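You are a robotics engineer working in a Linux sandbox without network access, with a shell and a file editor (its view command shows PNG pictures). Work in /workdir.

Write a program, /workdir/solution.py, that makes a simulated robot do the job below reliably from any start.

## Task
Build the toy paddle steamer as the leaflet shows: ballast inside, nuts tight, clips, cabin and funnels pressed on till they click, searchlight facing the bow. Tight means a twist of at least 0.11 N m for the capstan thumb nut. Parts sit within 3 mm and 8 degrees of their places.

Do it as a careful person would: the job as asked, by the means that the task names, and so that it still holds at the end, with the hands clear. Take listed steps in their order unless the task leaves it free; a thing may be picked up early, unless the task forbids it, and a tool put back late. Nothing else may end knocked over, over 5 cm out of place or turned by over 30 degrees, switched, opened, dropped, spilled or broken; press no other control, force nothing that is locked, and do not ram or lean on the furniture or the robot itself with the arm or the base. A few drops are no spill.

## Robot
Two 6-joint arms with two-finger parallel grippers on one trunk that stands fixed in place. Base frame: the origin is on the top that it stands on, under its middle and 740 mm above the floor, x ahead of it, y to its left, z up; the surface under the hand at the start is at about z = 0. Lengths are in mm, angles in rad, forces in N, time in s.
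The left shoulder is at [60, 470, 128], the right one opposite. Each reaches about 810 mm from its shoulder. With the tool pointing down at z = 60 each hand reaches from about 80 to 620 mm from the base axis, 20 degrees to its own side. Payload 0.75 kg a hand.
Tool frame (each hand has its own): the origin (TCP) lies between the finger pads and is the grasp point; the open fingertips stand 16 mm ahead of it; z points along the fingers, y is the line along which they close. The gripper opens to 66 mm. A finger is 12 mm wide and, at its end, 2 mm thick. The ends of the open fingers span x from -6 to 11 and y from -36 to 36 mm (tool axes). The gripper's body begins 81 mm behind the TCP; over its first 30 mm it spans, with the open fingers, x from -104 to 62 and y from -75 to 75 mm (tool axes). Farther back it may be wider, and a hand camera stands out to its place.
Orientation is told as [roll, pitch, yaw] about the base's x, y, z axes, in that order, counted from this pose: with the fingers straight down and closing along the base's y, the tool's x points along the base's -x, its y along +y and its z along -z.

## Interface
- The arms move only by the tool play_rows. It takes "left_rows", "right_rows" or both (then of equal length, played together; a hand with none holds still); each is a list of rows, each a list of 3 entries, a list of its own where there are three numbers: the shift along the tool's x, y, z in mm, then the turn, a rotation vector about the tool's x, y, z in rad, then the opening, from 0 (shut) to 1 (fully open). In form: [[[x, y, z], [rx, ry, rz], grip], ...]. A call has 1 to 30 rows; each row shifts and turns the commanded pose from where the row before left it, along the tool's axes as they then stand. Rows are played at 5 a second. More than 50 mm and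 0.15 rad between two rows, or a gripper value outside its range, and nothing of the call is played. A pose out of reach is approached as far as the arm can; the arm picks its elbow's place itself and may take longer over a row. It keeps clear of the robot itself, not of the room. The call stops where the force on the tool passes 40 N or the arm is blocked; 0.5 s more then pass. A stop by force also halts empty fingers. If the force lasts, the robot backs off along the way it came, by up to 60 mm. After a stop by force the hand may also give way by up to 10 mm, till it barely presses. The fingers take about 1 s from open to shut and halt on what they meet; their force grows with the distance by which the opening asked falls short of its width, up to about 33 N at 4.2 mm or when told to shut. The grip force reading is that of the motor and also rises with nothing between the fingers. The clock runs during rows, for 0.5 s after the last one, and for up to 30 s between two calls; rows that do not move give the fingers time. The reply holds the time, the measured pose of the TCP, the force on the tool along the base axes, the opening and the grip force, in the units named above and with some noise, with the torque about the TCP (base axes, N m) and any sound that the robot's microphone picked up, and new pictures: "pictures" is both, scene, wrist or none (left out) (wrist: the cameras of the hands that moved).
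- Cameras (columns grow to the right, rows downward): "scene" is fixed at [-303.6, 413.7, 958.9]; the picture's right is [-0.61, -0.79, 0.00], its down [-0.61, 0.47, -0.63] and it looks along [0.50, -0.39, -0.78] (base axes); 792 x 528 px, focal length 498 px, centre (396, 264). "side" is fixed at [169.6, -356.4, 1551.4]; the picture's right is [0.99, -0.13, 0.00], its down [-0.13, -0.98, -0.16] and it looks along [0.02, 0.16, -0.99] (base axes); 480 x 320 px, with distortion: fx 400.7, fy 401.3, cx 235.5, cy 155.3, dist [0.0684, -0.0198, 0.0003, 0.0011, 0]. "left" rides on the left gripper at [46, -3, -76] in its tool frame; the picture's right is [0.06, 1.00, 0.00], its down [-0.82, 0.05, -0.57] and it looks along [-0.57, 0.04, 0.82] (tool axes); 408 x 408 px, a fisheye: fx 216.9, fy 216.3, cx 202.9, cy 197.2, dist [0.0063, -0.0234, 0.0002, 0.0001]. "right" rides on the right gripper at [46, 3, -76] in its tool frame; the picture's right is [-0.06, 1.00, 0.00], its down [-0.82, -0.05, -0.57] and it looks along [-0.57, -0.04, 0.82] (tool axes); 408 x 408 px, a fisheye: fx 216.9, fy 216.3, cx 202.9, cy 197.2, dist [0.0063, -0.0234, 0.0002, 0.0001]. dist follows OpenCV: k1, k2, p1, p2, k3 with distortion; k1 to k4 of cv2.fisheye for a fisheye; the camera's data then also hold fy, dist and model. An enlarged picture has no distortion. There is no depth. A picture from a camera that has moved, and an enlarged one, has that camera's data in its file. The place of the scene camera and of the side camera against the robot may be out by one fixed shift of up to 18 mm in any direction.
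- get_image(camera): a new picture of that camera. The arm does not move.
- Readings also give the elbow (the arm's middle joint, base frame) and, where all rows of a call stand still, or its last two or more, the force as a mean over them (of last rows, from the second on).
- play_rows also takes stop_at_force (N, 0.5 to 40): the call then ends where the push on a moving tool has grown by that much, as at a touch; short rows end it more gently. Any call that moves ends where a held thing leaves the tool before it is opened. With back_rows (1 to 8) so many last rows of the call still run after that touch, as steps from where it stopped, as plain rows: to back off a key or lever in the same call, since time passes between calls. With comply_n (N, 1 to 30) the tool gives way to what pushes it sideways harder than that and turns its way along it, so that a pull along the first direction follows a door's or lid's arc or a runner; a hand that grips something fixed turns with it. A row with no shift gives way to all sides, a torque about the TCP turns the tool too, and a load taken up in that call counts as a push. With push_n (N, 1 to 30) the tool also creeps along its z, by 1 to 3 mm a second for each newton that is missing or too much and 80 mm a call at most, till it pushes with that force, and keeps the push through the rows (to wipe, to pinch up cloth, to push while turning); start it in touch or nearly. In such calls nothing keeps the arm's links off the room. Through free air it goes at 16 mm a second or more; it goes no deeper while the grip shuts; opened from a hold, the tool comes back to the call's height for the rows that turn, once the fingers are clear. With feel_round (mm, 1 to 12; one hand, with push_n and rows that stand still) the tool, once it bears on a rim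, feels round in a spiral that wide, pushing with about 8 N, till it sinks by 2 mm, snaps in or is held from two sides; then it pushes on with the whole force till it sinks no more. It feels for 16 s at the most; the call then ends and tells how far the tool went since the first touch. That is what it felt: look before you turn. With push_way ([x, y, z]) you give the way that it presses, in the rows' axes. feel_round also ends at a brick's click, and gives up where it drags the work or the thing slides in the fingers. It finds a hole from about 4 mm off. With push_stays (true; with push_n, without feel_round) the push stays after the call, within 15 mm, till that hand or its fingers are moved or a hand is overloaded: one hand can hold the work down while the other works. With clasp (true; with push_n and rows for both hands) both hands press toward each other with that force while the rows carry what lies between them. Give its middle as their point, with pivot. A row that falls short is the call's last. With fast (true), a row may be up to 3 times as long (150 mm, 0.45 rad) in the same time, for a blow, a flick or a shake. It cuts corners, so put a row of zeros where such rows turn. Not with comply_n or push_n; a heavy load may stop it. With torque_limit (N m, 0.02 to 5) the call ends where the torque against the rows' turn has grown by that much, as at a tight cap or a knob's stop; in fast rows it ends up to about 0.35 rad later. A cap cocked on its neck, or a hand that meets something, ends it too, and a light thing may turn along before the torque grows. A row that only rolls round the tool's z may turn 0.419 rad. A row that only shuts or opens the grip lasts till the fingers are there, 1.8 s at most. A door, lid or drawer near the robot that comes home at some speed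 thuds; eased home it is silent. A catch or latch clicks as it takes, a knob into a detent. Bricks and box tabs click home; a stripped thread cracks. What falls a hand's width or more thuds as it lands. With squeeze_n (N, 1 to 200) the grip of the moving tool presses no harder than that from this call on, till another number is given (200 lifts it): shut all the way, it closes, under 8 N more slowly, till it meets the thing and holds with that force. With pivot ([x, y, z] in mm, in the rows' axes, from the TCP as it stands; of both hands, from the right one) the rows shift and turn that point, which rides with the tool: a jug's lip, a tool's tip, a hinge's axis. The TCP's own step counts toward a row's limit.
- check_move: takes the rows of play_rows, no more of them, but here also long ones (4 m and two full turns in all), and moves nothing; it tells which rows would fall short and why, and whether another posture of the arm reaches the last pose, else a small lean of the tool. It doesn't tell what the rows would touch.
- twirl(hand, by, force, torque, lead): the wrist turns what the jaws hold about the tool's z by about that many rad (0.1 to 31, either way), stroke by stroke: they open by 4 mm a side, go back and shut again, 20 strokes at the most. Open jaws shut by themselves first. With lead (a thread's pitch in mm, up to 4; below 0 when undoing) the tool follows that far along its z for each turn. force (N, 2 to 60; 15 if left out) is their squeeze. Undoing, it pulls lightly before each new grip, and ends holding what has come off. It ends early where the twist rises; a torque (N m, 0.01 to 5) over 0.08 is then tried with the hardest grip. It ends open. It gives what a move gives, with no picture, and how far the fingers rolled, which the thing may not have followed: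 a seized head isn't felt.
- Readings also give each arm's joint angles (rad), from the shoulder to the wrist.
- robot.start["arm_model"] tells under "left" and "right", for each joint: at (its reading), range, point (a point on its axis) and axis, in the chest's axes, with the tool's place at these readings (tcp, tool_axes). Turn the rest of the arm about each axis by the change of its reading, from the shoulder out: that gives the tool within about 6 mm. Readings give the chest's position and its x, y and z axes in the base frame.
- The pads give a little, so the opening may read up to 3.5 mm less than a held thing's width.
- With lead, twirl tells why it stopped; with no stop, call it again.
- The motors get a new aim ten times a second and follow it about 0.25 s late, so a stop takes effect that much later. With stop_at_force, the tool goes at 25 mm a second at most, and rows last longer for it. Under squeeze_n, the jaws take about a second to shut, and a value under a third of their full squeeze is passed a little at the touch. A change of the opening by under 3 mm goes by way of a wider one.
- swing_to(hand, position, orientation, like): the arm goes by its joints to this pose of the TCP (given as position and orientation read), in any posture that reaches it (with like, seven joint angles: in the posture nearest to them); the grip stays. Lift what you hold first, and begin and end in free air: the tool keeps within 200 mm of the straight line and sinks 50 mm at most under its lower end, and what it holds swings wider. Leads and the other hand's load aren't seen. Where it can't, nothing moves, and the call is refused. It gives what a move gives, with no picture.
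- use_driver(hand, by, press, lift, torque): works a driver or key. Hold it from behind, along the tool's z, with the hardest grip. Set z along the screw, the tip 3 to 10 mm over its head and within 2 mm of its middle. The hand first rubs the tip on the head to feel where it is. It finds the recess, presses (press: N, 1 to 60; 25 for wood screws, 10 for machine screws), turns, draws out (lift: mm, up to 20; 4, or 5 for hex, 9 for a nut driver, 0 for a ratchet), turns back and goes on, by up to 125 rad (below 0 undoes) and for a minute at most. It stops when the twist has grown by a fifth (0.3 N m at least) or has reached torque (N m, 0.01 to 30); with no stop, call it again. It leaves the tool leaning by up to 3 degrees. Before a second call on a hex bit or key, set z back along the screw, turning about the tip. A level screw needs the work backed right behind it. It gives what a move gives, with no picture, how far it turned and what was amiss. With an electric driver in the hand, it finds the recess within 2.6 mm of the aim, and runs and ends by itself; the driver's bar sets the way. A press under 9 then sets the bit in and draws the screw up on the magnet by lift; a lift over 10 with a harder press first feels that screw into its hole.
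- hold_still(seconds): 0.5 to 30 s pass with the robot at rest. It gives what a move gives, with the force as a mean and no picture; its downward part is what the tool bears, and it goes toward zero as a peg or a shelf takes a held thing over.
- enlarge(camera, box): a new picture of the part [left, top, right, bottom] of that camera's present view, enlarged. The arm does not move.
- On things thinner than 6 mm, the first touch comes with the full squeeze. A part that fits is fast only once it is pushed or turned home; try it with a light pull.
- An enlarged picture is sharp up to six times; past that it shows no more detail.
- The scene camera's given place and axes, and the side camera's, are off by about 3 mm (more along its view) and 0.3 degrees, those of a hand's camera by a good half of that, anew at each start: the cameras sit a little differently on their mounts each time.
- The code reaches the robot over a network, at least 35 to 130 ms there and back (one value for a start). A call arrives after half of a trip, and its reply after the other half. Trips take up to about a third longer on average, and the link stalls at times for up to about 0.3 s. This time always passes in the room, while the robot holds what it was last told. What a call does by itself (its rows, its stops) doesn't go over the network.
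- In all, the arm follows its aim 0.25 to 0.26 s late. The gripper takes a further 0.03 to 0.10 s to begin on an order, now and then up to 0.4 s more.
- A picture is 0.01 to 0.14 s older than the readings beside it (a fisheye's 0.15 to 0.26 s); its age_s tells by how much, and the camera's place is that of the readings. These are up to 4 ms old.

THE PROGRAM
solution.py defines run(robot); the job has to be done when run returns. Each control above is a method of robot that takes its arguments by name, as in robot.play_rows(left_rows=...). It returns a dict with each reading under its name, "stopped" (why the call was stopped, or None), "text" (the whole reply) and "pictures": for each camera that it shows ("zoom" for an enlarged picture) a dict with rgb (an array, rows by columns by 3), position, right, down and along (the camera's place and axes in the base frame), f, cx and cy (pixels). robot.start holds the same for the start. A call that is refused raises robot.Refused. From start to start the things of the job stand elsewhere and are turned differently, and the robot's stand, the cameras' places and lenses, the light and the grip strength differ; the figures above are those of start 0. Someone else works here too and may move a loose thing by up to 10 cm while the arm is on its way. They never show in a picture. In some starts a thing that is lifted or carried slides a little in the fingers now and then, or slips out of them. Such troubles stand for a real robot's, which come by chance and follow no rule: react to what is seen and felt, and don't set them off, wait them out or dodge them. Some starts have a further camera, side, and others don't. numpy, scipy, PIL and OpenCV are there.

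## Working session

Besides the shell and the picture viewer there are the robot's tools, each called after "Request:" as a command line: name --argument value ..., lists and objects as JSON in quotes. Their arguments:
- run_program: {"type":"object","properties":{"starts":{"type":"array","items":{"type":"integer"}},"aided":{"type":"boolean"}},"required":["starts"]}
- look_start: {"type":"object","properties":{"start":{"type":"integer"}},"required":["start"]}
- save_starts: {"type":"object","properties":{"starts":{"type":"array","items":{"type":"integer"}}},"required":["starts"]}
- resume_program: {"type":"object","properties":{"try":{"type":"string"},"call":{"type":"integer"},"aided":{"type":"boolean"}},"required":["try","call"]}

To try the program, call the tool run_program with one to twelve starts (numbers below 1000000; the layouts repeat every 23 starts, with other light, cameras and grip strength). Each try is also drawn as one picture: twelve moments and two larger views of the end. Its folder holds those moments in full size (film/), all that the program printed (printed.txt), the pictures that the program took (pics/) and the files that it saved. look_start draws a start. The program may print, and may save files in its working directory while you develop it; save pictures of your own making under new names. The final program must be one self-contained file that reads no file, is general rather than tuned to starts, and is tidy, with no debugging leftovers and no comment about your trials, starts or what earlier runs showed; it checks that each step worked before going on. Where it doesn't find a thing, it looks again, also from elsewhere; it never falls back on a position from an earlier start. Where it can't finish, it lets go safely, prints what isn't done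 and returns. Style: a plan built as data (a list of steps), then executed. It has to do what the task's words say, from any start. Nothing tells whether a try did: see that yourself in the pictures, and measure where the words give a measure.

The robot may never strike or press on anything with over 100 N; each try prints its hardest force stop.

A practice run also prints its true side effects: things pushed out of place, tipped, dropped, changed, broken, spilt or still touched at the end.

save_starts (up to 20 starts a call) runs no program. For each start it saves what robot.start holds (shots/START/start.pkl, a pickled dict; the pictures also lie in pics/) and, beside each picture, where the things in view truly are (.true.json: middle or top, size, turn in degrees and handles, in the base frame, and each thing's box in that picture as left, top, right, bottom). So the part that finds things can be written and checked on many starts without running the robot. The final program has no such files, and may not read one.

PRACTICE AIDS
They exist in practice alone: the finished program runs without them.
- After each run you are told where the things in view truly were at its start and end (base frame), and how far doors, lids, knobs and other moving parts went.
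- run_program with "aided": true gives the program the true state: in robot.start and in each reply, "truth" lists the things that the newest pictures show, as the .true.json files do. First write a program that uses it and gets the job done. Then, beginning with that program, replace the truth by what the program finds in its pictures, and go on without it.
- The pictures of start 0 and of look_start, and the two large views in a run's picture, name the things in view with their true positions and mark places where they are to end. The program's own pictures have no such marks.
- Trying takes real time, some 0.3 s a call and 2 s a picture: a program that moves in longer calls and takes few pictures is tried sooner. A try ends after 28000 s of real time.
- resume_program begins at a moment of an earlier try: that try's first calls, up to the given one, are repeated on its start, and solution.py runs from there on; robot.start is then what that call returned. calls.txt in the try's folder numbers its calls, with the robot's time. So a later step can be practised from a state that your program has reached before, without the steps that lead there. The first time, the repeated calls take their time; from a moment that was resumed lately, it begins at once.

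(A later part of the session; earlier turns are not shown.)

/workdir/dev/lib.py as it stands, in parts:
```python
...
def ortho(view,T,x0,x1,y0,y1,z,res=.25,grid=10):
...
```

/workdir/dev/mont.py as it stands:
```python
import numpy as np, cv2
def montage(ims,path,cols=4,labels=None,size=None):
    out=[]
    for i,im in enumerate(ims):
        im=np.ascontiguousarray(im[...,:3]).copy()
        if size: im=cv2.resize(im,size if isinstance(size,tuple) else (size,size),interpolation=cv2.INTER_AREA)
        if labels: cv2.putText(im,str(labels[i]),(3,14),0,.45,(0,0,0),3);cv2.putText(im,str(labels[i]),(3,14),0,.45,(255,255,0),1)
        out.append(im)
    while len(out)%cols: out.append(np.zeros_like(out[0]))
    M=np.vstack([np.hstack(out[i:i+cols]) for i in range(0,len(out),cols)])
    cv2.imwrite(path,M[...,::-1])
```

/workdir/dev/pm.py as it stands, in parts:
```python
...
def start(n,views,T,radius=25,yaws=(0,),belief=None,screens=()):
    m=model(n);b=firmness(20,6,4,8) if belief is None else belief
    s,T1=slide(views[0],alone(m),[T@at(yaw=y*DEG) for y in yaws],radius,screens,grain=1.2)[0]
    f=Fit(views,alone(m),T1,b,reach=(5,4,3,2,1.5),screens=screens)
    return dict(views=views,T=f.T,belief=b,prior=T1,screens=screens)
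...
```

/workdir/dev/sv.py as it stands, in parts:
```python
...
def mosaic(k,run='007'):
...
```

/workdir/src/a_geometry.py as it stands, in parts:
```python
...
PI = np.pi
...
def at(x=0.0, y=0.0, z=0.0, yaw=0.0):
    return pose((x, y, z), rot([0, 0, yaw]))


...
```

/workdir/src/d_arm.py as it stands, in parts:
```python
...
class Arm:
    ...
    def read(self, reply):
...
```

```bash
cd /workdir; cat src/d_arm.py; cat dev/lib.py dev/sv.py dev/build.py
```

```text
# ---------------------------------------------------------------- arms

STIFFNESS = np.array([43.0, 80.0, 80.0, 10.0, 30.0, 8.0]) * 1000   # N mm per rad, joint by joint
SLACK = np.array([1.2, 16.0, 6.0, 1.2, 2.2, 2.0]) / 1000           # half of each joint's friction band, rad
FULL_OPENING = 66.0


class Trouble(Exception):
    """A step cannot go on as planned."""


class Lost(Trouble):
    """The part has left the fingers."""


def turned(axis, angles):
    c, s = np.cos(angles), np.sin(angles)
    R = np.zeros(np.shape(angles) + (3, 3))
    i, j = (axis + 1) % 3, (axis + 2) % 3
    R[..., axis, axis], R[..., i, i], R[..., j, j], R[..., j, i], R[..., i, j] = 1, c, c, s, -s
    return R


class Chain:
    """Base turn, two links and a roll-pitch-roll wrist. All joints at zero point straight up."""

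    def __init__(self, model, chest, tool):
        used = [i for i, axis in enumerate(model["axis"]) if norm(np.array(axis)) > 0.5]
        points = apply(chest, np.array(model["point"])[used])
        self.shoulder = points[1]
        self.upper, self.fore = norm(points[2] - points[1]), norm(points[4] - points[2])
        self.hand = norm(apply(chest, model["tcp"]) - points[4])
        rest = np.array(model["at"])[used]
        signs = np.sign(np.sum(self.jacobian(self.solve(tool))[3:].T * np.array(model["axis"])[used], axis=1))
        q = self.solve(tool, signs * rest)
        limits = q[:, None] + signs[:, None] * (np.array(model["range"])[used] - rest[:, None])
        self.low, self.high = limits.min(axis=1), limits.max(axis=1)
        self.joints = lambda readings: q + signs * (np.array(readings)[used] - rest)

    def frames(self, q):
        """Each joint's axes after its turn, and the elbow, wrist and tool points."""
        axes = [turned(2, q[..., 0])]
        for i, axis in enumerate((1, 1, 2, 1, 2), 1):
            axes.append(axes[-1] @ turned(axis, q[..., i]))
        elbow = self.shoulder + self.upper * axes[1][..., 2]
        wrist = elbow + self.fore * axes[2][..., 2]
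        return axes, elbow, wrist, wrist + self.hand * axes[5][..., 2]

    def forward(self, q):
        axes, _, _, tip = self.frames(q)
        T = np.zeros(q.shape[:-1] + (4, 4))
        T[..., :3, :3], T[..., :3, 3], T[..., 3, 3] = axes[5], tip, 1
        return T

    def jacobian(self, q, point=None):
        axes, elbow, wrist, tip = self.frames(q)
        spins = np.array([R[:, k] for R, k in zip(axes, (2, 1, 1, 2, 1, 2))])
        pivots = np.array([self.shoulder, self.shoulder, elbow, wrist, wrist, wrist])
        return np.c_[np.cross(spins, (tip if point is None else point) - pivots), spins].T

    def solve(self, T, near=None):
        """Joint angles for tool poses, elbow up; not a number where they are out of reach."""
        w = T[..., :3, 3] - self.hand * T[..., :3, 2] - self.shoulder
        cosine = (np.sum(w ** 2, axis=-1) - self.upper ** 2 - self.fore ** 2) / (2 * self.upper * self.fore)
        bend = np.where(np.abs(cosine) < 1, np.arccos(np.clip(cosine, -1, 1)), np.nan)
        turn = np.arctan2(w[..., 1], w[..., 0])
        lean = (np.arctan2(np.hypot(w[..., 0], w[..., 1]), w[..., 2])
                - np.arctan2(self.fore * np.sin(bend), self.upper + self.fore * cosine))
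        R = np.swapaxes(turned(2, turn) @ turned(1, lean + bend), -1, -2) @ T[..., :3, :3]
        q = np.stack([turn, lean, bend, np.arctan2(R[..., 1, 2], R[..., 0, 2]),
                      np.arccos(np.clip(R[..., 2, 2], -1, 1)), np.arctan2(R[..., 2, 1], -R[..., 2, 0])], axis=-1)
        return q if near is None else near + wrap(q - near)

    def room(self, q):
        """How far the joints are from their limits and from stretched postures, in rad; below 0 if beyond."""
        room = np.minimum(q - np.maximum(self.low, [-9, -9, 0.2, -1.6, 0.2, -9]),
                          np.minimum(self.high, [9, 9, 9, 1.6, 9, 9]) - q).min(axis=-1)
        return np.nan_to_num(room, nan=-1.0)


def between(A, B, count):
    """Poses along the straight way from A to B, without A."""
    step = gap(A, B)
    return np.array([nudged(A, step * k / count) for k in range(1, count + 1)])


class Arm:
    """One arm. Poses and joint angles are the true ones as far as the offsets are known."""

    def __init__(self, robot, side):
        self.robot, self.side, start = robot, side, robot.start
        chest = pose(start["chest position"], np.array(start["chest axes"]).T)
        self.chain = Chain(start["arm_model"][side], chest, self.told_pose(start))
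        self.lens = View(start["pictures"][side])
        self.told_mount = inv(self.told_pose(start)) @ self.lens.T
        self.mount = self.told_mount.copy()
        self.offsets = np.zeros(6)
        self.opening, self.heard = 1.0, ""
        self.read(start)
        self.forget_aim()

    def told_pose(self, reply):
        axes = Rotation.from_euler("xyz", reply[self.side + "_orientation"]).as_matrix() @ DOWNWARD
        return pose(reply[self.side + "_position"], axes)

    def read(self, reply):
        angles = self.chain.joints(reply[self.side + "_joint angles"])
        solved = self.chain.solve(self.told_pose(reply), angles)
        self.told = solved if np.all(np.abs(solved - angles) < 0.05) else angles
        self.width = reply[self.side + "_gripper_width"]
        self.force = np.array(reply.get(self.side + "_mean force", reply[self.side + "_force"]))
        self.reply = reply
        self.heard += reply.get("text", "")

    @property
    def q(self):
        return self.told + self.offsets

    @property
    def tool(self):
        return self.chain.forward(self.q)

    def wound_up(self):
        """How far the motors' aim lies beyond the first three joints, from the force they report."""
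        wrist = self.chain.frames(self.told)[2]
        return -self.chain.jacobian(self.told, wrist)[:3].T @ self.force / STIFFNESS

    def forget_aim(self):
        """After a stop the motors' aim is no longer the one sent: reckon it anew."""
        self.aim = self.told + self.wound_up()
        self.edges = np.array([-SLACK, SLACK])
        self.heading = np.zeros(6)

    def send(self, aims, rest=1, **options):
        """Play the motors' aims, one a row where the row limits allow it. Returns why it stopped, if it did."""
        rows, before = [], self.chain.forward(self.aim)
        for T in self.chain.forward(np.array(aims)):
            step = gap(before, T)
            count = int(max(norm(step[:3]) / 49, norm(step[3:]) / 0.147)) + 1
            for after in between(before, T, count):
                row = inv(before) @ after
                rows.append([row[:3, 3].tolist(), rotvec(row).tolist(), self.opening])
                before = after
        rows += [[[0, 0, 0], [0, 0, 0], self.opening]] * rest
        self.aim = np.array(aims[-1])
        for first in range(0, len(rows), 30):
            self.read(self.robot.play_rows(**{self.side + "_rows": rows[first:first + 30]}, **options))
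            if self.reply["stopped"]:
                self.forget_aim()
                return self.reply["stopped"]
        if np.any(np.abs(self.aim - self.told - self.wound_up()) > 0.15):
            self.forget_aim()
        return None

    def follow(self, path, rest=1, free=True):
        """Go along joint angles, always aiming past them by the friction that is in the way."""
        path, start = np.array(path) - self.offsets, self.told
        heading, lead, aims, turns = self.heading, self.aim - self.told, [], np.zeros(6, bool)
        moving = np.zeros(6, bool)
        for before, after in zip([start, *path], path):
            ahead = (after if len(path) > 12 else path[-1]) - before
            now = np.abs(ahead) > 0.0003
            turns = np.where(now, np.sign(ahead) != heading, turns) | (turns & (len(path) <= 12))
            heading = np.where(now, np.sign(ahead), heading)
            lead = np.where(now, np.where(heading > 0, self.edges[1], self.edges[0]), lead)
            moving |= now
            if not aims and turns.any():
                aims.append(start + lead)
            aims.append(after + lead)
        self.heading = heading
        stopped = self.send(aims, rest)
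        if free and not stopped and self.heading.any():
            self.learn_friction(moving, turns & (np.abs(path[-1] - start) < 0.06))
        return stopped

    def learn_friction(self, moved, turned_back):
        """A joint that has just moved rests at one edge of its friction band."""
        for j in np.flatnonzero(moved):
            this = int(self.heading[j] > 0)
            change = self.aim[j] - self.told[j] - self.edges[this, j]
            width = self.edges[1, j] - self.edges[0, j] + self.heading[j] * change * turned_back[j]
            self.edges[this, j] += change
            self.edges[1 - this, j] = self.edges[this, j] - self.heading[j] * np.clip(width, 0.6 * SLACK[j], 3 * SLACK[j])

    def line(self, T, speed=150.0, rest=2, free=True):
        step = gap(self.tool, T)
        count = int(max(norm(step[:3]), 300 * norm(step[3:])) / (0.2 * speed)) + 1
        path = self.chain.solve(between(self.tool, T, count), self.q)
        if self.chain.room(path[-1]) < -0.1 or np.isnan(path).any():
            raise Trouble("a pose is out of reach")
        return self.follow(path, rest, free)

    def settle(self, T, within=0.4, speed=60.0, tries=5):
        """Bring the tool to a pose, correcting until the readings agree."""
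        for _ in range(tries):
            self.line(T, speed, rest=3)
            miss = gap(self.tool, T)
            self.misses.append(miss)  # dev
            if max(norm(miss[:2]), abs(miss[2]) / 2, 60 * norm(miss[3:])) < within:
                break

    def grip(self, width, **options):
        self.opening = float(np.clip(width / FULL_OPENING, 0, 1))
        self.send([self.aim], **options)

    def camera(self, q=None):
        return self.chain.forward(self.q if q is None else q) @ self.mount

    def placed(self, picture):
        view = View(picture)
        view.told = self.chain.solve(view.T @ inv(self.told_mount), self.told)
        view.T = self.camera(view.told + self.offsets)
        return view

    def look(self, points=None, margin=6.0):
        """A picture of the hand's camera: the whole of it, or enlarged round some points."""
        if points is None:
            return self.placed(self.robot.get_image(camera=self.side)["pictures"][self.side])
        self.lens.T = self.camera()
        box = self.lens.box(points, margin)
        return self.placed(self.robot.enlarge(camera=self.side, box=box)["pictures"]["zoom"])
import sys,pickle,json,glob,os
sys.path.insert(0,'/workdir/dev')
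for _f in sorted(glob.glob('/workdir/src/*.py')): exec(compile(open(_f).read(),_f,'exec'))
from mont import montage
np.set_printoptions(precision=2,suppress=True,linewidth=170)
def loadpic(path):
    d=json.load(open(path.replace('.png','.json')));d['rgb']=cv2.imread(path)[...,::-1].copy();return View(d)
def draw(view,bodies,screens=(),k=1,im=None,col=(0,255,0),count=900):
    if im is None: im=cv2.resize(np.ascontiguousarray(view.rgb),None,fx=k,fy=k,interpolation=cv2.INTER_CUBIC)
    o=Outline(view,bodies,screens,count)
    for u,v in (o.pixels+.5)*k-.5:
        u=int(round(u));v=int(round(v))
        if 0<=v<im.shape[0] and 0<=u<im.shape[1]: im[v,u]=col
    return im
def ortho(view,T,x0,x1,y0,y1,z,res=.25,grid=10):
    X,Y=np.meshgrid(np.arange(x0,x1,res),np.arange(y1,y0,-res))
    uv=view.project(apply(T,np.stack([X,Y,np.full_like(X,z)],-1))).astype(np.float32)
    im=cv2.remap(np.ascontiguousarray(view.rgb),uv[...,0],uv[...,1],cv2.INTER_CUBIC)
    if grid:
        for x in range(int(np.ceil(x0/grid))*grid,int(x1),grid):
            for y in range(int(np.ceil((y0+1)/grid))*grid,int(y1),grid):
                cv2.circle(im,(int((x-x0)/res),int((y1-y)/res)),1 if (x%50 or y%50) else 3,(255,255,255),-1)
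    return im
exec(open('/workdir/dev/lib.py').read())
def mosaic(k,run='007'):
    L=pickle.load(open(f'/workdir/runs/{run}_start{k}/log.pkl','rb'));p=L['start']['pictures']['scene']
    big=cv2.resize(p['rgb'],None,fx=4,fy=4,interpolation=cv2.INTER_CUBIC);truth={}
    for i,j,z,t in L['tiles']:
        big[j*528:j*528+528,i*792:i*792+792]=z['rgb']
        for x in t or []: truth[(x['name'],tuple(x['centre']))]=x
    for x in L['start']['truth']: truth[(x['name'],tuple(x['centre']))]=x
    i,j,z,t=L['tiles'][0]
    return View({**z,'rgb':big,'cx':z['cx']+i*792,'cy':z['cy']+j*528}),list(truth.values()),L
NAMES={'toy boat hull':'hull','ballast weight':'ballast','boat deck':'deck','wheelhouse roof':'roof','funnel crown':'crown','lookout basket':'basket','bearing clip':'clip','capstan thumb nut':'nut'}
def true_pose(x):
    n=NAMES.get(x['name'],x['name']);T=at(x['centre'][0],x['centre'][1],x['foot_top_z'][0],x['yaw']*DEG)
    return n,(T@at(11.5) if n=='pennant' else T)
import sys,glob,re
# usage: build.py final | build.py [extra dev files...]
final=sys.argv[1:]==['final']
s=''.join(open(f).read() for f in sorted(glob.glob('/workdir/src/*.py')))
if final: s=''.join(l for l in s.splitlines(True) if not l.rstrip().endswith('# dev'))
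else: s+=''.join('\n\n'+open(f).read() for f in sys.argv[1:])
compile(s,'solution.py','exec');open('/workdir/solution.py','w').write(s);print(len(s.splitlines()),'lines')
```

View /workdir/start0/pics/000_scene.png

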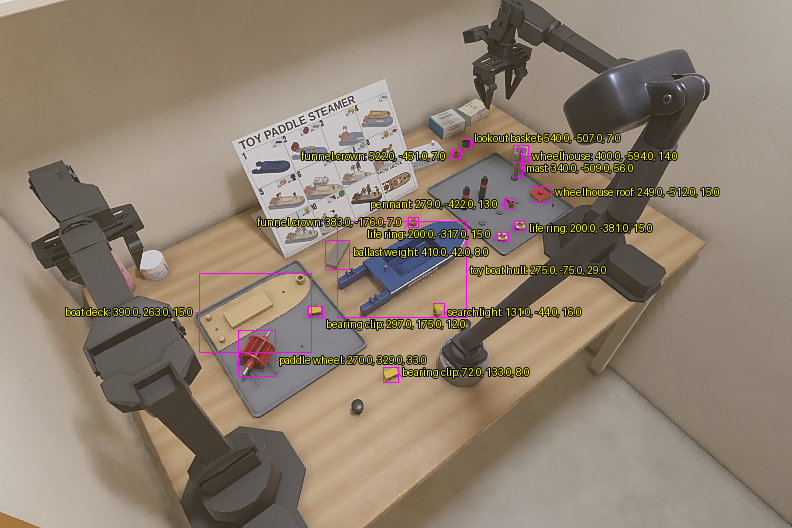

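```bash
cd /workdir; cat dev/run7.py dev/run8.py dev/mont.py; ls runs; ls runs/007_start0; python3 - <<'E'
exec(open('dev/sv.py').read())
v,t,L=mosaic(0)
for x in t: print(x)
print(v.size)
cv2.imwrite('/tmp/m0.png',cv2.resize(v.rgb[...,::-1],None,fx=.5,fy=.5,interpolation=cv2.INTER_AREA))
E
```

```text
import pickle,time
def run(robot):
    arms={s:Arm(robot,s) for s in('left','right')};log=dict(start={k:v for k,v in robot.start.items()},tiles=[],fingers=[],settle=[])
    for s,a in arms.items():
        a.misses=[]
        q=a.chain.solve(pose((300,500 if s=='left' else -500,280),DOWNWARD));a.follow(np.linspace(a.q,q,14)[1:])
    v=View(robot.start['pictures']['scene'])
    g=np.stack(np.meshgrid(np.arange(0,660,20),np.arange(-680,681,20),[0,60]),-1).reshape(-1,3);px=v.project(g);px=px[v.shows(px,0)]
    t0=time.time()
    for i,j in np.unique((px//[198,132]).astype(int),axis=0):
        r=robot.enlarge(camera='scene',box=[int(i*198),int(j*132),int(i*198+198),int(j*132+132)]);log['tiles'].append((i,j,r['pictures']['zoom'],r.get('truth')))
    print(len(log['tiles']),'tiles',time.time()-t0)
    log['rest']={s:a.q for s,a in arms.items()}
    for s,a in arms.items():
        for w in (66,30,0):
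            a.grip(w);a.send([a.aim],rest=2)
            for box in ([0,0,408,408],[102,110,306,314]) if w!=30 else ([136,120,272,256],):
                p=robot.get_image(camera=s)['pictures'][s] if box[0]==0 else robot.enlarge(camera=s,box=box)['pictures']['zoom']
                log['fingers'].append((s,a.width,a.told_pose(a.reply),a.told_mount,p))
        a.grip(66)
    rng=np.random.default_rng(int(abs(robot.start['left_position'][0])*10))
    for s,a in arms.items():
        sg=1 if s=='left' else -1
        for k in range(2):
            T=at(rng.uniform(230,330),sg*rng.uniform(-20,300),170,rng.uniform(-2,2)-sg*.8)@pose(axes=DOWNWARD)
            a.follow(np.linspace(a.q,a.chain.solve(T),14)[1:])
            for step in range(5):
                T=nudged(T,np.r_[rng.normal(0,1,2)*[3,3,1,1,.5][step],[-20,-10,0,-3,-2][step],rng.normal(0,.005,3)*(step<2)])
                a.misses=[];a.settle(T,.25,tries=6,speed=40);log['settle'].append((s,step,np.array(a.misses),a.edges.copy()))
        a.follow(np.linspace(a.q,log['rest'][s],14)[1:])
    pickle.dump(log,open('log.pkl','wb'))
    print('calls',[len(x[2]) for x in log['settle']])
import pickle,time
def run(robot):
    arms={s:Arm(robot,s) for s in('left','right')};log=[]
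    for s,a in arms.items():
        a.misses=[];a.home=a.chain.solve(pose((300,500 if s=='left' else -500,280),DOWNWARD));a.follow(np.linspace(a.q,a.home,14)[1:])
    rng=np.random.default_rng(int(abs(robot.start['left_position'][0])*10))
    for s,a in arms.items():
        sg=1 if s=='left' else -1
        for k in range(3):
            T=at(rng.uniform(230,330),sg*rng.uniform(-20,200),170,rng.uniform(-2,2)-sg*.8)@pose(axes=DOWNWARD)
            a.follow(np.linspace(a.q,a.chain.solve(T),14)[1:])
            for way in 'ABCDEABCDE'[k:k+5]:
                a.line(lifted(T,-15));a.line(lifted(T,-40),60)
                tip=np.array([0,0,20.]);goal=apply(a.tool,tip)+np.r_[rng.normal(0,1,2),0];E=[]
                a.send([a.aim-a.wound_up()*[0,1,.5,0,0,0]],rest=3);centre=a.aim-a.told;head=np.zeros(6)
                for n in range(9):
                    p=apply(a.tool,tip);e=goal-p;E.append(e);J=a.chain.jacobian(a.told,p)[:3];u=a.aim.copy()
                    d=np.zeros(6);d[[0,2]]=np.linalg.solve(J[:2,[0,2]],e[:2])
                    if way=='A': u=a.chain.solve(nudged(a.chain.forward(u),np.r_[.7*e[:2],0,0,0,0]),u)
                    if way=='B': u+=.8*d
                    if way=='C':
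                        u[0]+=.7*d[0];centre[2]+=.25*d[2];u[2]=a.told[2]+centre[2]+np.clip(3*d[2],-.006,.006)
                    if way=='D': u[[3,4]]+=.7*np.linalg.solve(J[:2,[3,4]],e[:2])
                    if way=='E':
                        u[0]+=.7*d[0];d[[0,4]]=np.linalg.solve(J[:2,[0,4]],e[:2]);u[4]+=.7*d[4]
                    a.send([u],rest=3)
                log.append((way,J[:2,0]/norm(J[:2,0]),np.array(E)))
        a.follow(np.linspace(a.q,a.home,14)[1:])
    pickle.dump(log,open('log.pkl','wb'))
import numpy as np, cv2
def montage(ims,path,cols=4,labels=None,size=None):
    out=[]
    for i,im in enumerate(ims):
        im=np.ascontiguousarray(im[...,:3]).copy()
        if size: im=cv2.resize(im,size if isinstance(size,tuple) else (size,size),interpolation=cv2.INTER_AREA)
        if labels: cv2.putText(im,str(labels[i]),(3,14),0,.45,(0,0,0),3);cv2.putText(im,str(labels[i]),(3,14),0,.45,(255,255,0),1)
        out.append(im)
    while len(out)%cols: out.append(np.zeros_like(out[0]))
    M=np.vstack([np.hstack(out[i:i+cols]) for i in range(0,len(out),cols)])
    cv2.imwrite(path,M[...,::-1])
002_start0
003_start0
004_start0
005_start0
005_start23
006_start0
006_start1
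006_start13
006_start4
006_start7
006_start9
007_start0
007_start1
007_start2
007_start3
007_start4
007_start5
007_start6
007_start7
007_start8
007_start9
008_start1
009_start0
010_start0
010_start4
calls.txt
film
film.png
log.pkl
pics
printed.txt
solution.py
{'name': 'toy boat hull', 'centre': [275.0, -75.0, 29.0], 'size': [340.0, 110.0, 58.0], 'yaw': -90.0, 'tilt': 0, 'foot_top_z': [0.0, 58.0]}
{'name': 'ballast weight', 'centre': [410.0, 42.0, 8.0], 'size': [80.0, 30.0, 16.0], 'yaw': 124.0, 'tilt': 0, 'foot_top_z': [0.0, 16.0]}
{'name': 'paddle wheel', 'centre': [270.0, 329.0, 33.0], 'size': [58.0, 108.0, 58.0], 'yaw': 33.0, 'tilt': 0, 'foot_top_z': [4.0, 62.0]}
{'name': 'boat deck', 'centre': [390.0, 263.0, 15.0], 'size': [254.0, 104.0, 22.0], 'yaw': -90.0, 'tilt': 0, 'foot_top_z': [4.0, 26.0]}
{'name': 'life ring', 'centre': [200.0, -317.0, 15.0], 'size': [28.0, 28.0, 8.0], 'yaw': -90.0, 'tilt': 0, 'foot_top_z': [11.0, 19.0]}
{'name': 'life ring', 'centre': [200.0, -381.0, 15.0], 'size': [28.0, 28.0, 8.0], 'yaw': -90.0, 'tilt': 0, 'foot_top_z': [11.0, 19.0]}
{'name': 'wheelhouse', 'centre': [400.0, -594.0, 14.0], 'size': [36.0, 36.0, 28.0], 'yaw': -145.0, 'tilt': 0, 'foot_top_z': [0.0, 28.0]}
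{'name': 'wheelhouse roof', 'centre': [249.0, -512.0, 15.0], 'size': [44.0, 44.0, 21.0], 'yaw': 83.0, 'tilt': 0, 'foot_top_z': [4.0, 25.0]}
{'name': 'searchlight', 'centre': [131.0, -44.0, 16.0], 'size': [21.0, 21.0, 31.0], 'yaw': 170.0, 'tilt': 0, 'foot_top_z': [0.0, 31.0]}
{'name': 'funnel crown', 'centre': [522.0, -451.0, 7.0], 'size': [25.0, 25.0, 13.0], 'yaw': -162.0, 'tilt': 0, 'foot_top_z': [0.0, 13.0]}
{'name': 'funnel crown', 'centre': [383.0, -176.0, 7.0], 'size': [25.0, 25.0, 13.0], 'yaw': -23.0, 'tilt': 0, 'foot_top_z': [0.0, 13.0]}
{'name': 'mast', 'centre': [340.0, -509.0, 56.0], 'size': [12.0, 12.0, 104.0], 'yaw': -90.0, 'tilt': 0, 'foot_top_z': [4.0, 108.0]}
{'name': 'lookout basket', 'centre': [540.0, -507.0, 7.0], 'size': [26.0, 26.0, 14.0], 'yaw': 8.0, 'tilt': 0, 'foot_top_z': [0.0, 14.0]}
{'name': 'pennant', 'centre': [279.0, -422.0, 13.0], 'size': [36.0, 12.0, 18.0], 'yaw': 176.0, 'tilt': 0, 'foot_top_z': [4.0, 22.0]}
{'name': 'bearing clip', 'centre': [297.0, 175.0, 12.0], 'size': [28.0, 16.0, 16.0], 'yaw': 65.0, 'tilt': 0, 'foot_top_z': [4.0, 20.0]}
{'name': 'bearing clip', 'centre': [72.0, 133.0, 8.0], 'size': [28.0, 16.0, 16.0], 'yaw': -103.0, 'tilt': 0, 'foot_top_z': [0.0, 16.0]}
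[3168 2112]
```

```bash
cd /workdir; python3 - <<'E'
exec(open('dev/sv.py').read())
def top(v,res=1.0,z=4):
    return ortho(v,at(yaw=-PI/2),-760,760,-30,760,z,res,0)
ims=[]
for k in (0,1):
    v,t,L=mosaic(k); ims.append(top(v)); print(k,v.T[:3,3],v.focal, 'side' in L['start']['pictures'])
cv2.imwrite('/tmp/m0.png',np.vstack(ims)[...,::-1])
for k in range(20):
    s=pickle.load(open(f'shots/{k}/start.pkl','rb'));p=s['pictures']['scene'];print(k,np.round(p['position']),round(p['f']),p.get('model'),'side' in s['pictures'], p['rgb'].shape)
E
```

```text
0 [-303.6  413.7  958.9] [1992.6 1992.6] True
1 [-138.4  622.6  865.5] [2445. 2445.] True
0 [-304.  414.  959.] 498 None True (528, 792, 3)
1 [-138.  623.  866.] 611 None True (528, 792, 3)
2 [ -60.   33. 1093.] 602 None True (528, 792, 3)
3 [-333.  595.  784.] 638 None True (528, 792, 3)
4 [-124.  483.  918.] 565 None True (528, 792, 3)
5 [-133.  462.  886.] 519 None True (528, 792, 3)
6 [-108.  478. 1011.] 611 None True (528, 792, 3)
7 [ -21.   84. 1206.] 661 None True (528, 792, 3)
8 [   8.  148. 1152.] 570 None True (528, 792, 3)
9 [-148.  260. 1522.] 725 None True (528, 792, 3)
10 [-115.  547.  950.] 538 None True (528, 792, 3)
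11 [-240.  500.  813.] 578 None True (528, 792, 3)
12 [ 465.  226. 1526.] 707 None True (528, 792, 3)
13 [  23.  298. 1112.] 564 None True (528, 792, 3)
14 [-275.  442.  971.] 725 None True (528, 792, 3)
15 [ -90.  534. 1008.] 631 None True (528, 792, 3)
16 [-361.  673.  769.] 725 None True (528, 792, 3)
17 [-208.  561.  952.] 579 None True (528, 792, 3)
18 [ -97.  152. 1215.] 725 None True (528, 792, 3)
19 [  44.  -90. 1189.] 532 None True (528, 792, 3)
```

View /tmp/m0.png

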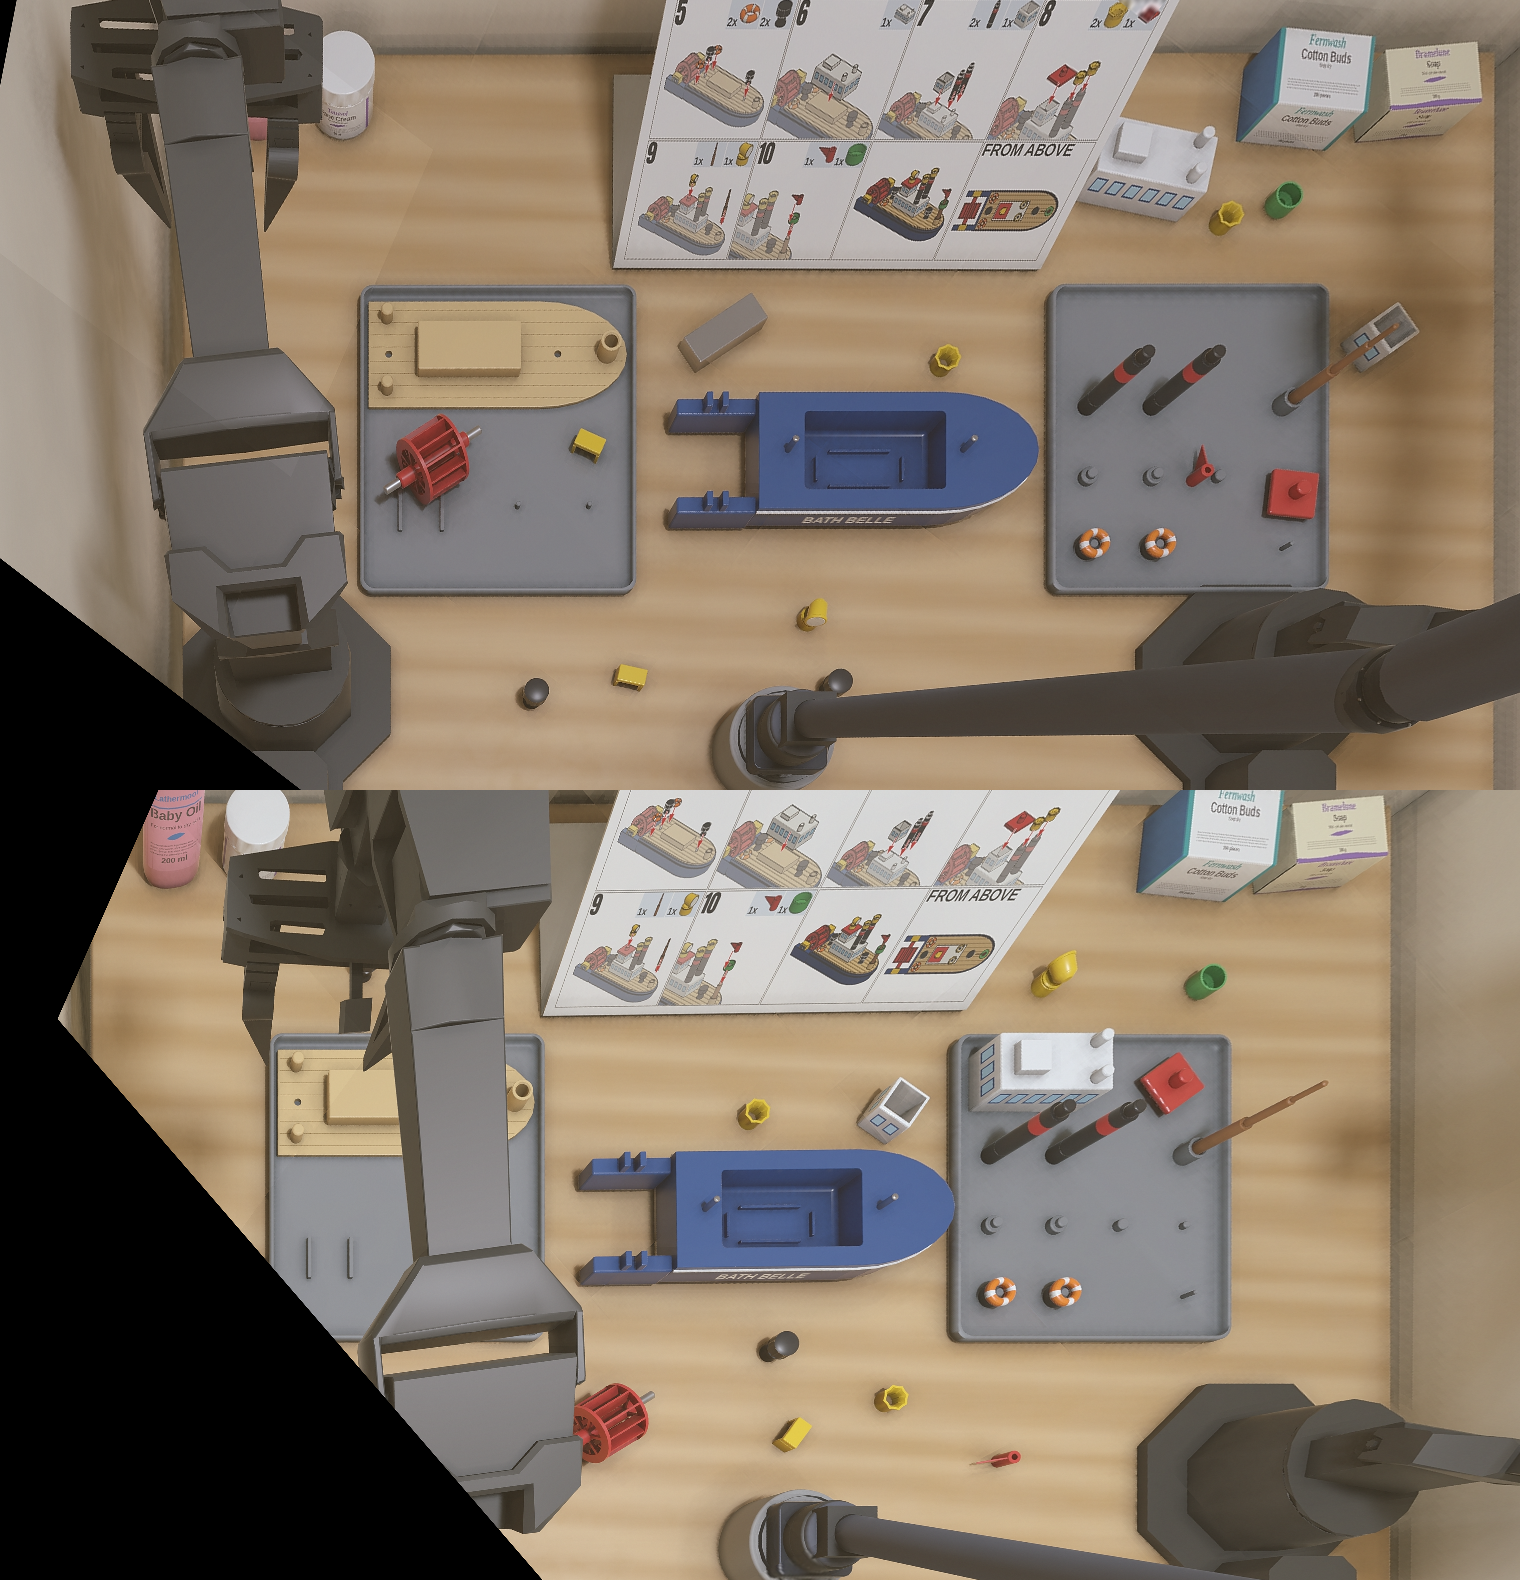

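```bash
cd /workdir; cat dev/cal6.py | head -40; python3 - <<'E'
import json,glob,numpy as np
P=[]
for k in range(20):
    seen={}
    for f in glob.glob(f'shots/{k}/pics/*.true.json'):
        d=json.load(open(f)); d=d if isinstance(d,list) else d.get('things',d)
        for x in d: seen[(x['name'],tuple(x['centre']))]=x
    for x in seen.values(): P.append((k,x['name'],*x['centre'][:2],x['tilt']))
print(sorted([(p[2],p[3],p[1][:8],p[0]) for p in P if p[2]>520])[::-1][:30])
print(sorted([(p[2],p[3],p[1][:8],p[0]) for p in P if p[2]<80])[:20])
print([p for p in P if p[4]>1])
print(set(p[1] for p in P))
E
```

```text
src=open('dev/cal3.py').read();exec(src[:src.index('run(0,0)')]);exec(open('dev/pm.py').read())
n='hull';names=[k for k in P[n] if k not in ('bow','tail','band','top','rt','rho')];K=len(names);p0=np.array([P[n][k] for k in names])
items=[];keys=list(D)
for gi,(k,s) in enumerate(keys):
    L=[l for l in pickle.load(open(f'runs/006_start{k}/log.pkl','rb')) if l[1]==s and l[0]!='hand']
    for r,l in zip(D[k,s]['rows'],L):
        if r.get('sup',0)>.75 and np.sqrt(np.diag(np.linalg.inv(r['info'])))[3:].max()<.3*DEG: items.append((gi,r,View(l[3])))
print(len(items));G=len(keys);N=K+4*G+6*len(items);lens=np.zeros((G,4));USE=float(sys.argv[1])
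for width in (2,1.5,1.5,1.2,1,1):
    m=model(n);ms=[model(n,**{k:P[n][k]+1e-3}) for k in names];parts=[]
    for ii,(gi,r,v) in enumerate(items):
        if not hasattr(v,'f0'): v.f0,v.c0,v.d0=v.focal.copy(),v.centre.copy(),list(v.dist)
        v.focal=v.f0*(1+lens[gi,0]/217);v.centre=v.c0+lens[gi,1:3];v.dist=[v.d0[0]+lens[gi,3]/217]+v.d0[1:]
        T=r['Bs'];o=Outline(v,[(m,T)],finger_screens(r['T'],66),500)
        Jp=motion_rows(v,o,T[:3,3]);sr=m.source[o.piece];t=(m.begin[o.piece]+m.share[o.piece]*o.part)[:,None]
        pt=lambda q:q.ends[0][sr]*(1-t)+q.ends[1][sr]*t
        Jm=np.stack([np.sum(((pt(q)-pt(m))/1e-3)@T[:3,:3].T*Jp[:,:3],1) for q in ms],1)
        x=(o.pixels-v.centre)/217;xn=(x*o.normals).sum(1)
        J=np.c_[Jm,xn,o.normals,xn*(x**2).sum(1),Jp];idx=np.r_[np.arange(K),K+4*gi+np.arange(4),K+4*G+6*ii+np.arange(6)]
        parts.append((J,idx,*o.contrasts(v,3)))
    b=np.r_[[1.]*K,[1/USE**2]*4*G,[1e-4]*6*len(items)];away=np.r_[p0-[P[n][k] for k in names],-lens.ravel(),np.zeros(6*len(items))];step=np.zeros(N)
    for it in range(4):
        H=np.diag(b);g=b*away;sup=[]
        for J,idx,off,st in parts:
            aim,w=pull(off,st,J@step[idx],max(width*.6,.7));sup.append(w.mean());w=w*2
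            H[np.ix_(idx,idx)]+=J.T@(J*w[:,None]);g[idx]+=J.T@(w*aim)
        step=np.linalg.solve(H,g)
    for k,d in zip(names,step): P[n][k]+=d
    lens+=step[K:K+4*G].reshape(G,4)
    for ii,(gi,r,v) in enumerate(items): r['Bs']=nudged(r['Bs'],step[K+4*G+6*ii:][:6]);r['Tt']=D[keys[gi]]['B']@inv(r['Bs'])@r['T'];r['good']=1
print(np.mean(sup),' '.join(f'{k}={P[n][k]:.2f}' for k in names));print(lens.T.round(1))
for d in D.values():
    for r in d['rows']:
        if 'good' not in r: r['sup']=0
run(0,0);run(1,0);run(1,1)
pickle.dump((D,P[n]),open(f'dev/cal_{sys.argv[1]}.pkl','wb'))
[(676.0, -291.0, 'wheelhou', 10), (670.0, -279.0, 'wheelhou', 12), (659.0, -301.0, 'wheelhou', 3), (638.0, -267.0, 'lookout ', 5), (632.0, -346.0, 'pennant', 19), (631.0, -410.0, 'funnel c', 8), (628.0, -214.0, 'wheelhou', 15), (626.0, -360.0, 'wheelhou', 5), (614.0, -328.0, 'lookout ', 2), (611.0, 334.0, 'bearing ', 13), (606.0, -411.0, 'wheelhou', 19), (605.0, -344.0, 'wheelhou', 14), (599.0, -306.0, 'funnel c', 4), (597.0, -502.0, 'wheelhou', 11), (596.0, -255.0, 'wheelhou', 2), (594.0, -342.0, 'wheelhou', 9), (588.0, -336.0, 'wheelhou', 7), (587.0, -328.0, 'searchli', 11), (581.0, -370.0, 'wheelhou', 4), (578.0, -249.0, 'pennant', 6), (577.0, 306.0, 'bearing ', 1), (568.0, -483.0, 'wheelhou', 7), (564.0, -293.0, 'wheelhou', 13), (560.0, -273.0, 'searchli', 1), (559.0, -428.0, 'lookout ', 1), (558.0, -302.0, 'wheelhou', 18), (554.0, -372.0, 'wheelhou', 8), (542.0, -206.0, 'funnel c', 17), (540.0, 382.0, 'bearing ', 17), (540.0, 363.0, 'ballast ', 9)]
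[(32.0, -313.0, 'wheelhou', 4), (41.0, 290.0, 'paddle w', 15), (48.0, 215.0, 'paddle w', 5), (67.0, 265.0, 'bearing ', 8), (71.0, -201.0, 'funnel c', 6), (71.0, 302.0, 'bearing ', 2), (72.0, 133.0, 'bearing ', 0), (76.0, -301.0, 'searchli', 3)]
[(2, 'bearing clip', 288.0, 501.0, 9), (7, 'pennant', 220.0, -443.0, 3), (14, 'funnel crown', 328.0, -457.0, 19), (14, 'bearing clip', 207.0, 218.0, 8), (17, 'funnel crown', 303.0, -278.0, 19)]
{'paddle wheel', 'wheelhouse roof', 'life ring', 'searchlight', 'wheelhouse', 'lookout basket', 'pennant', 'bearing clip', 'ballast weight', 'funnel crown', 'boat deck', 'toy boat hull', 'capstan thumb nut', 'mast'}
```

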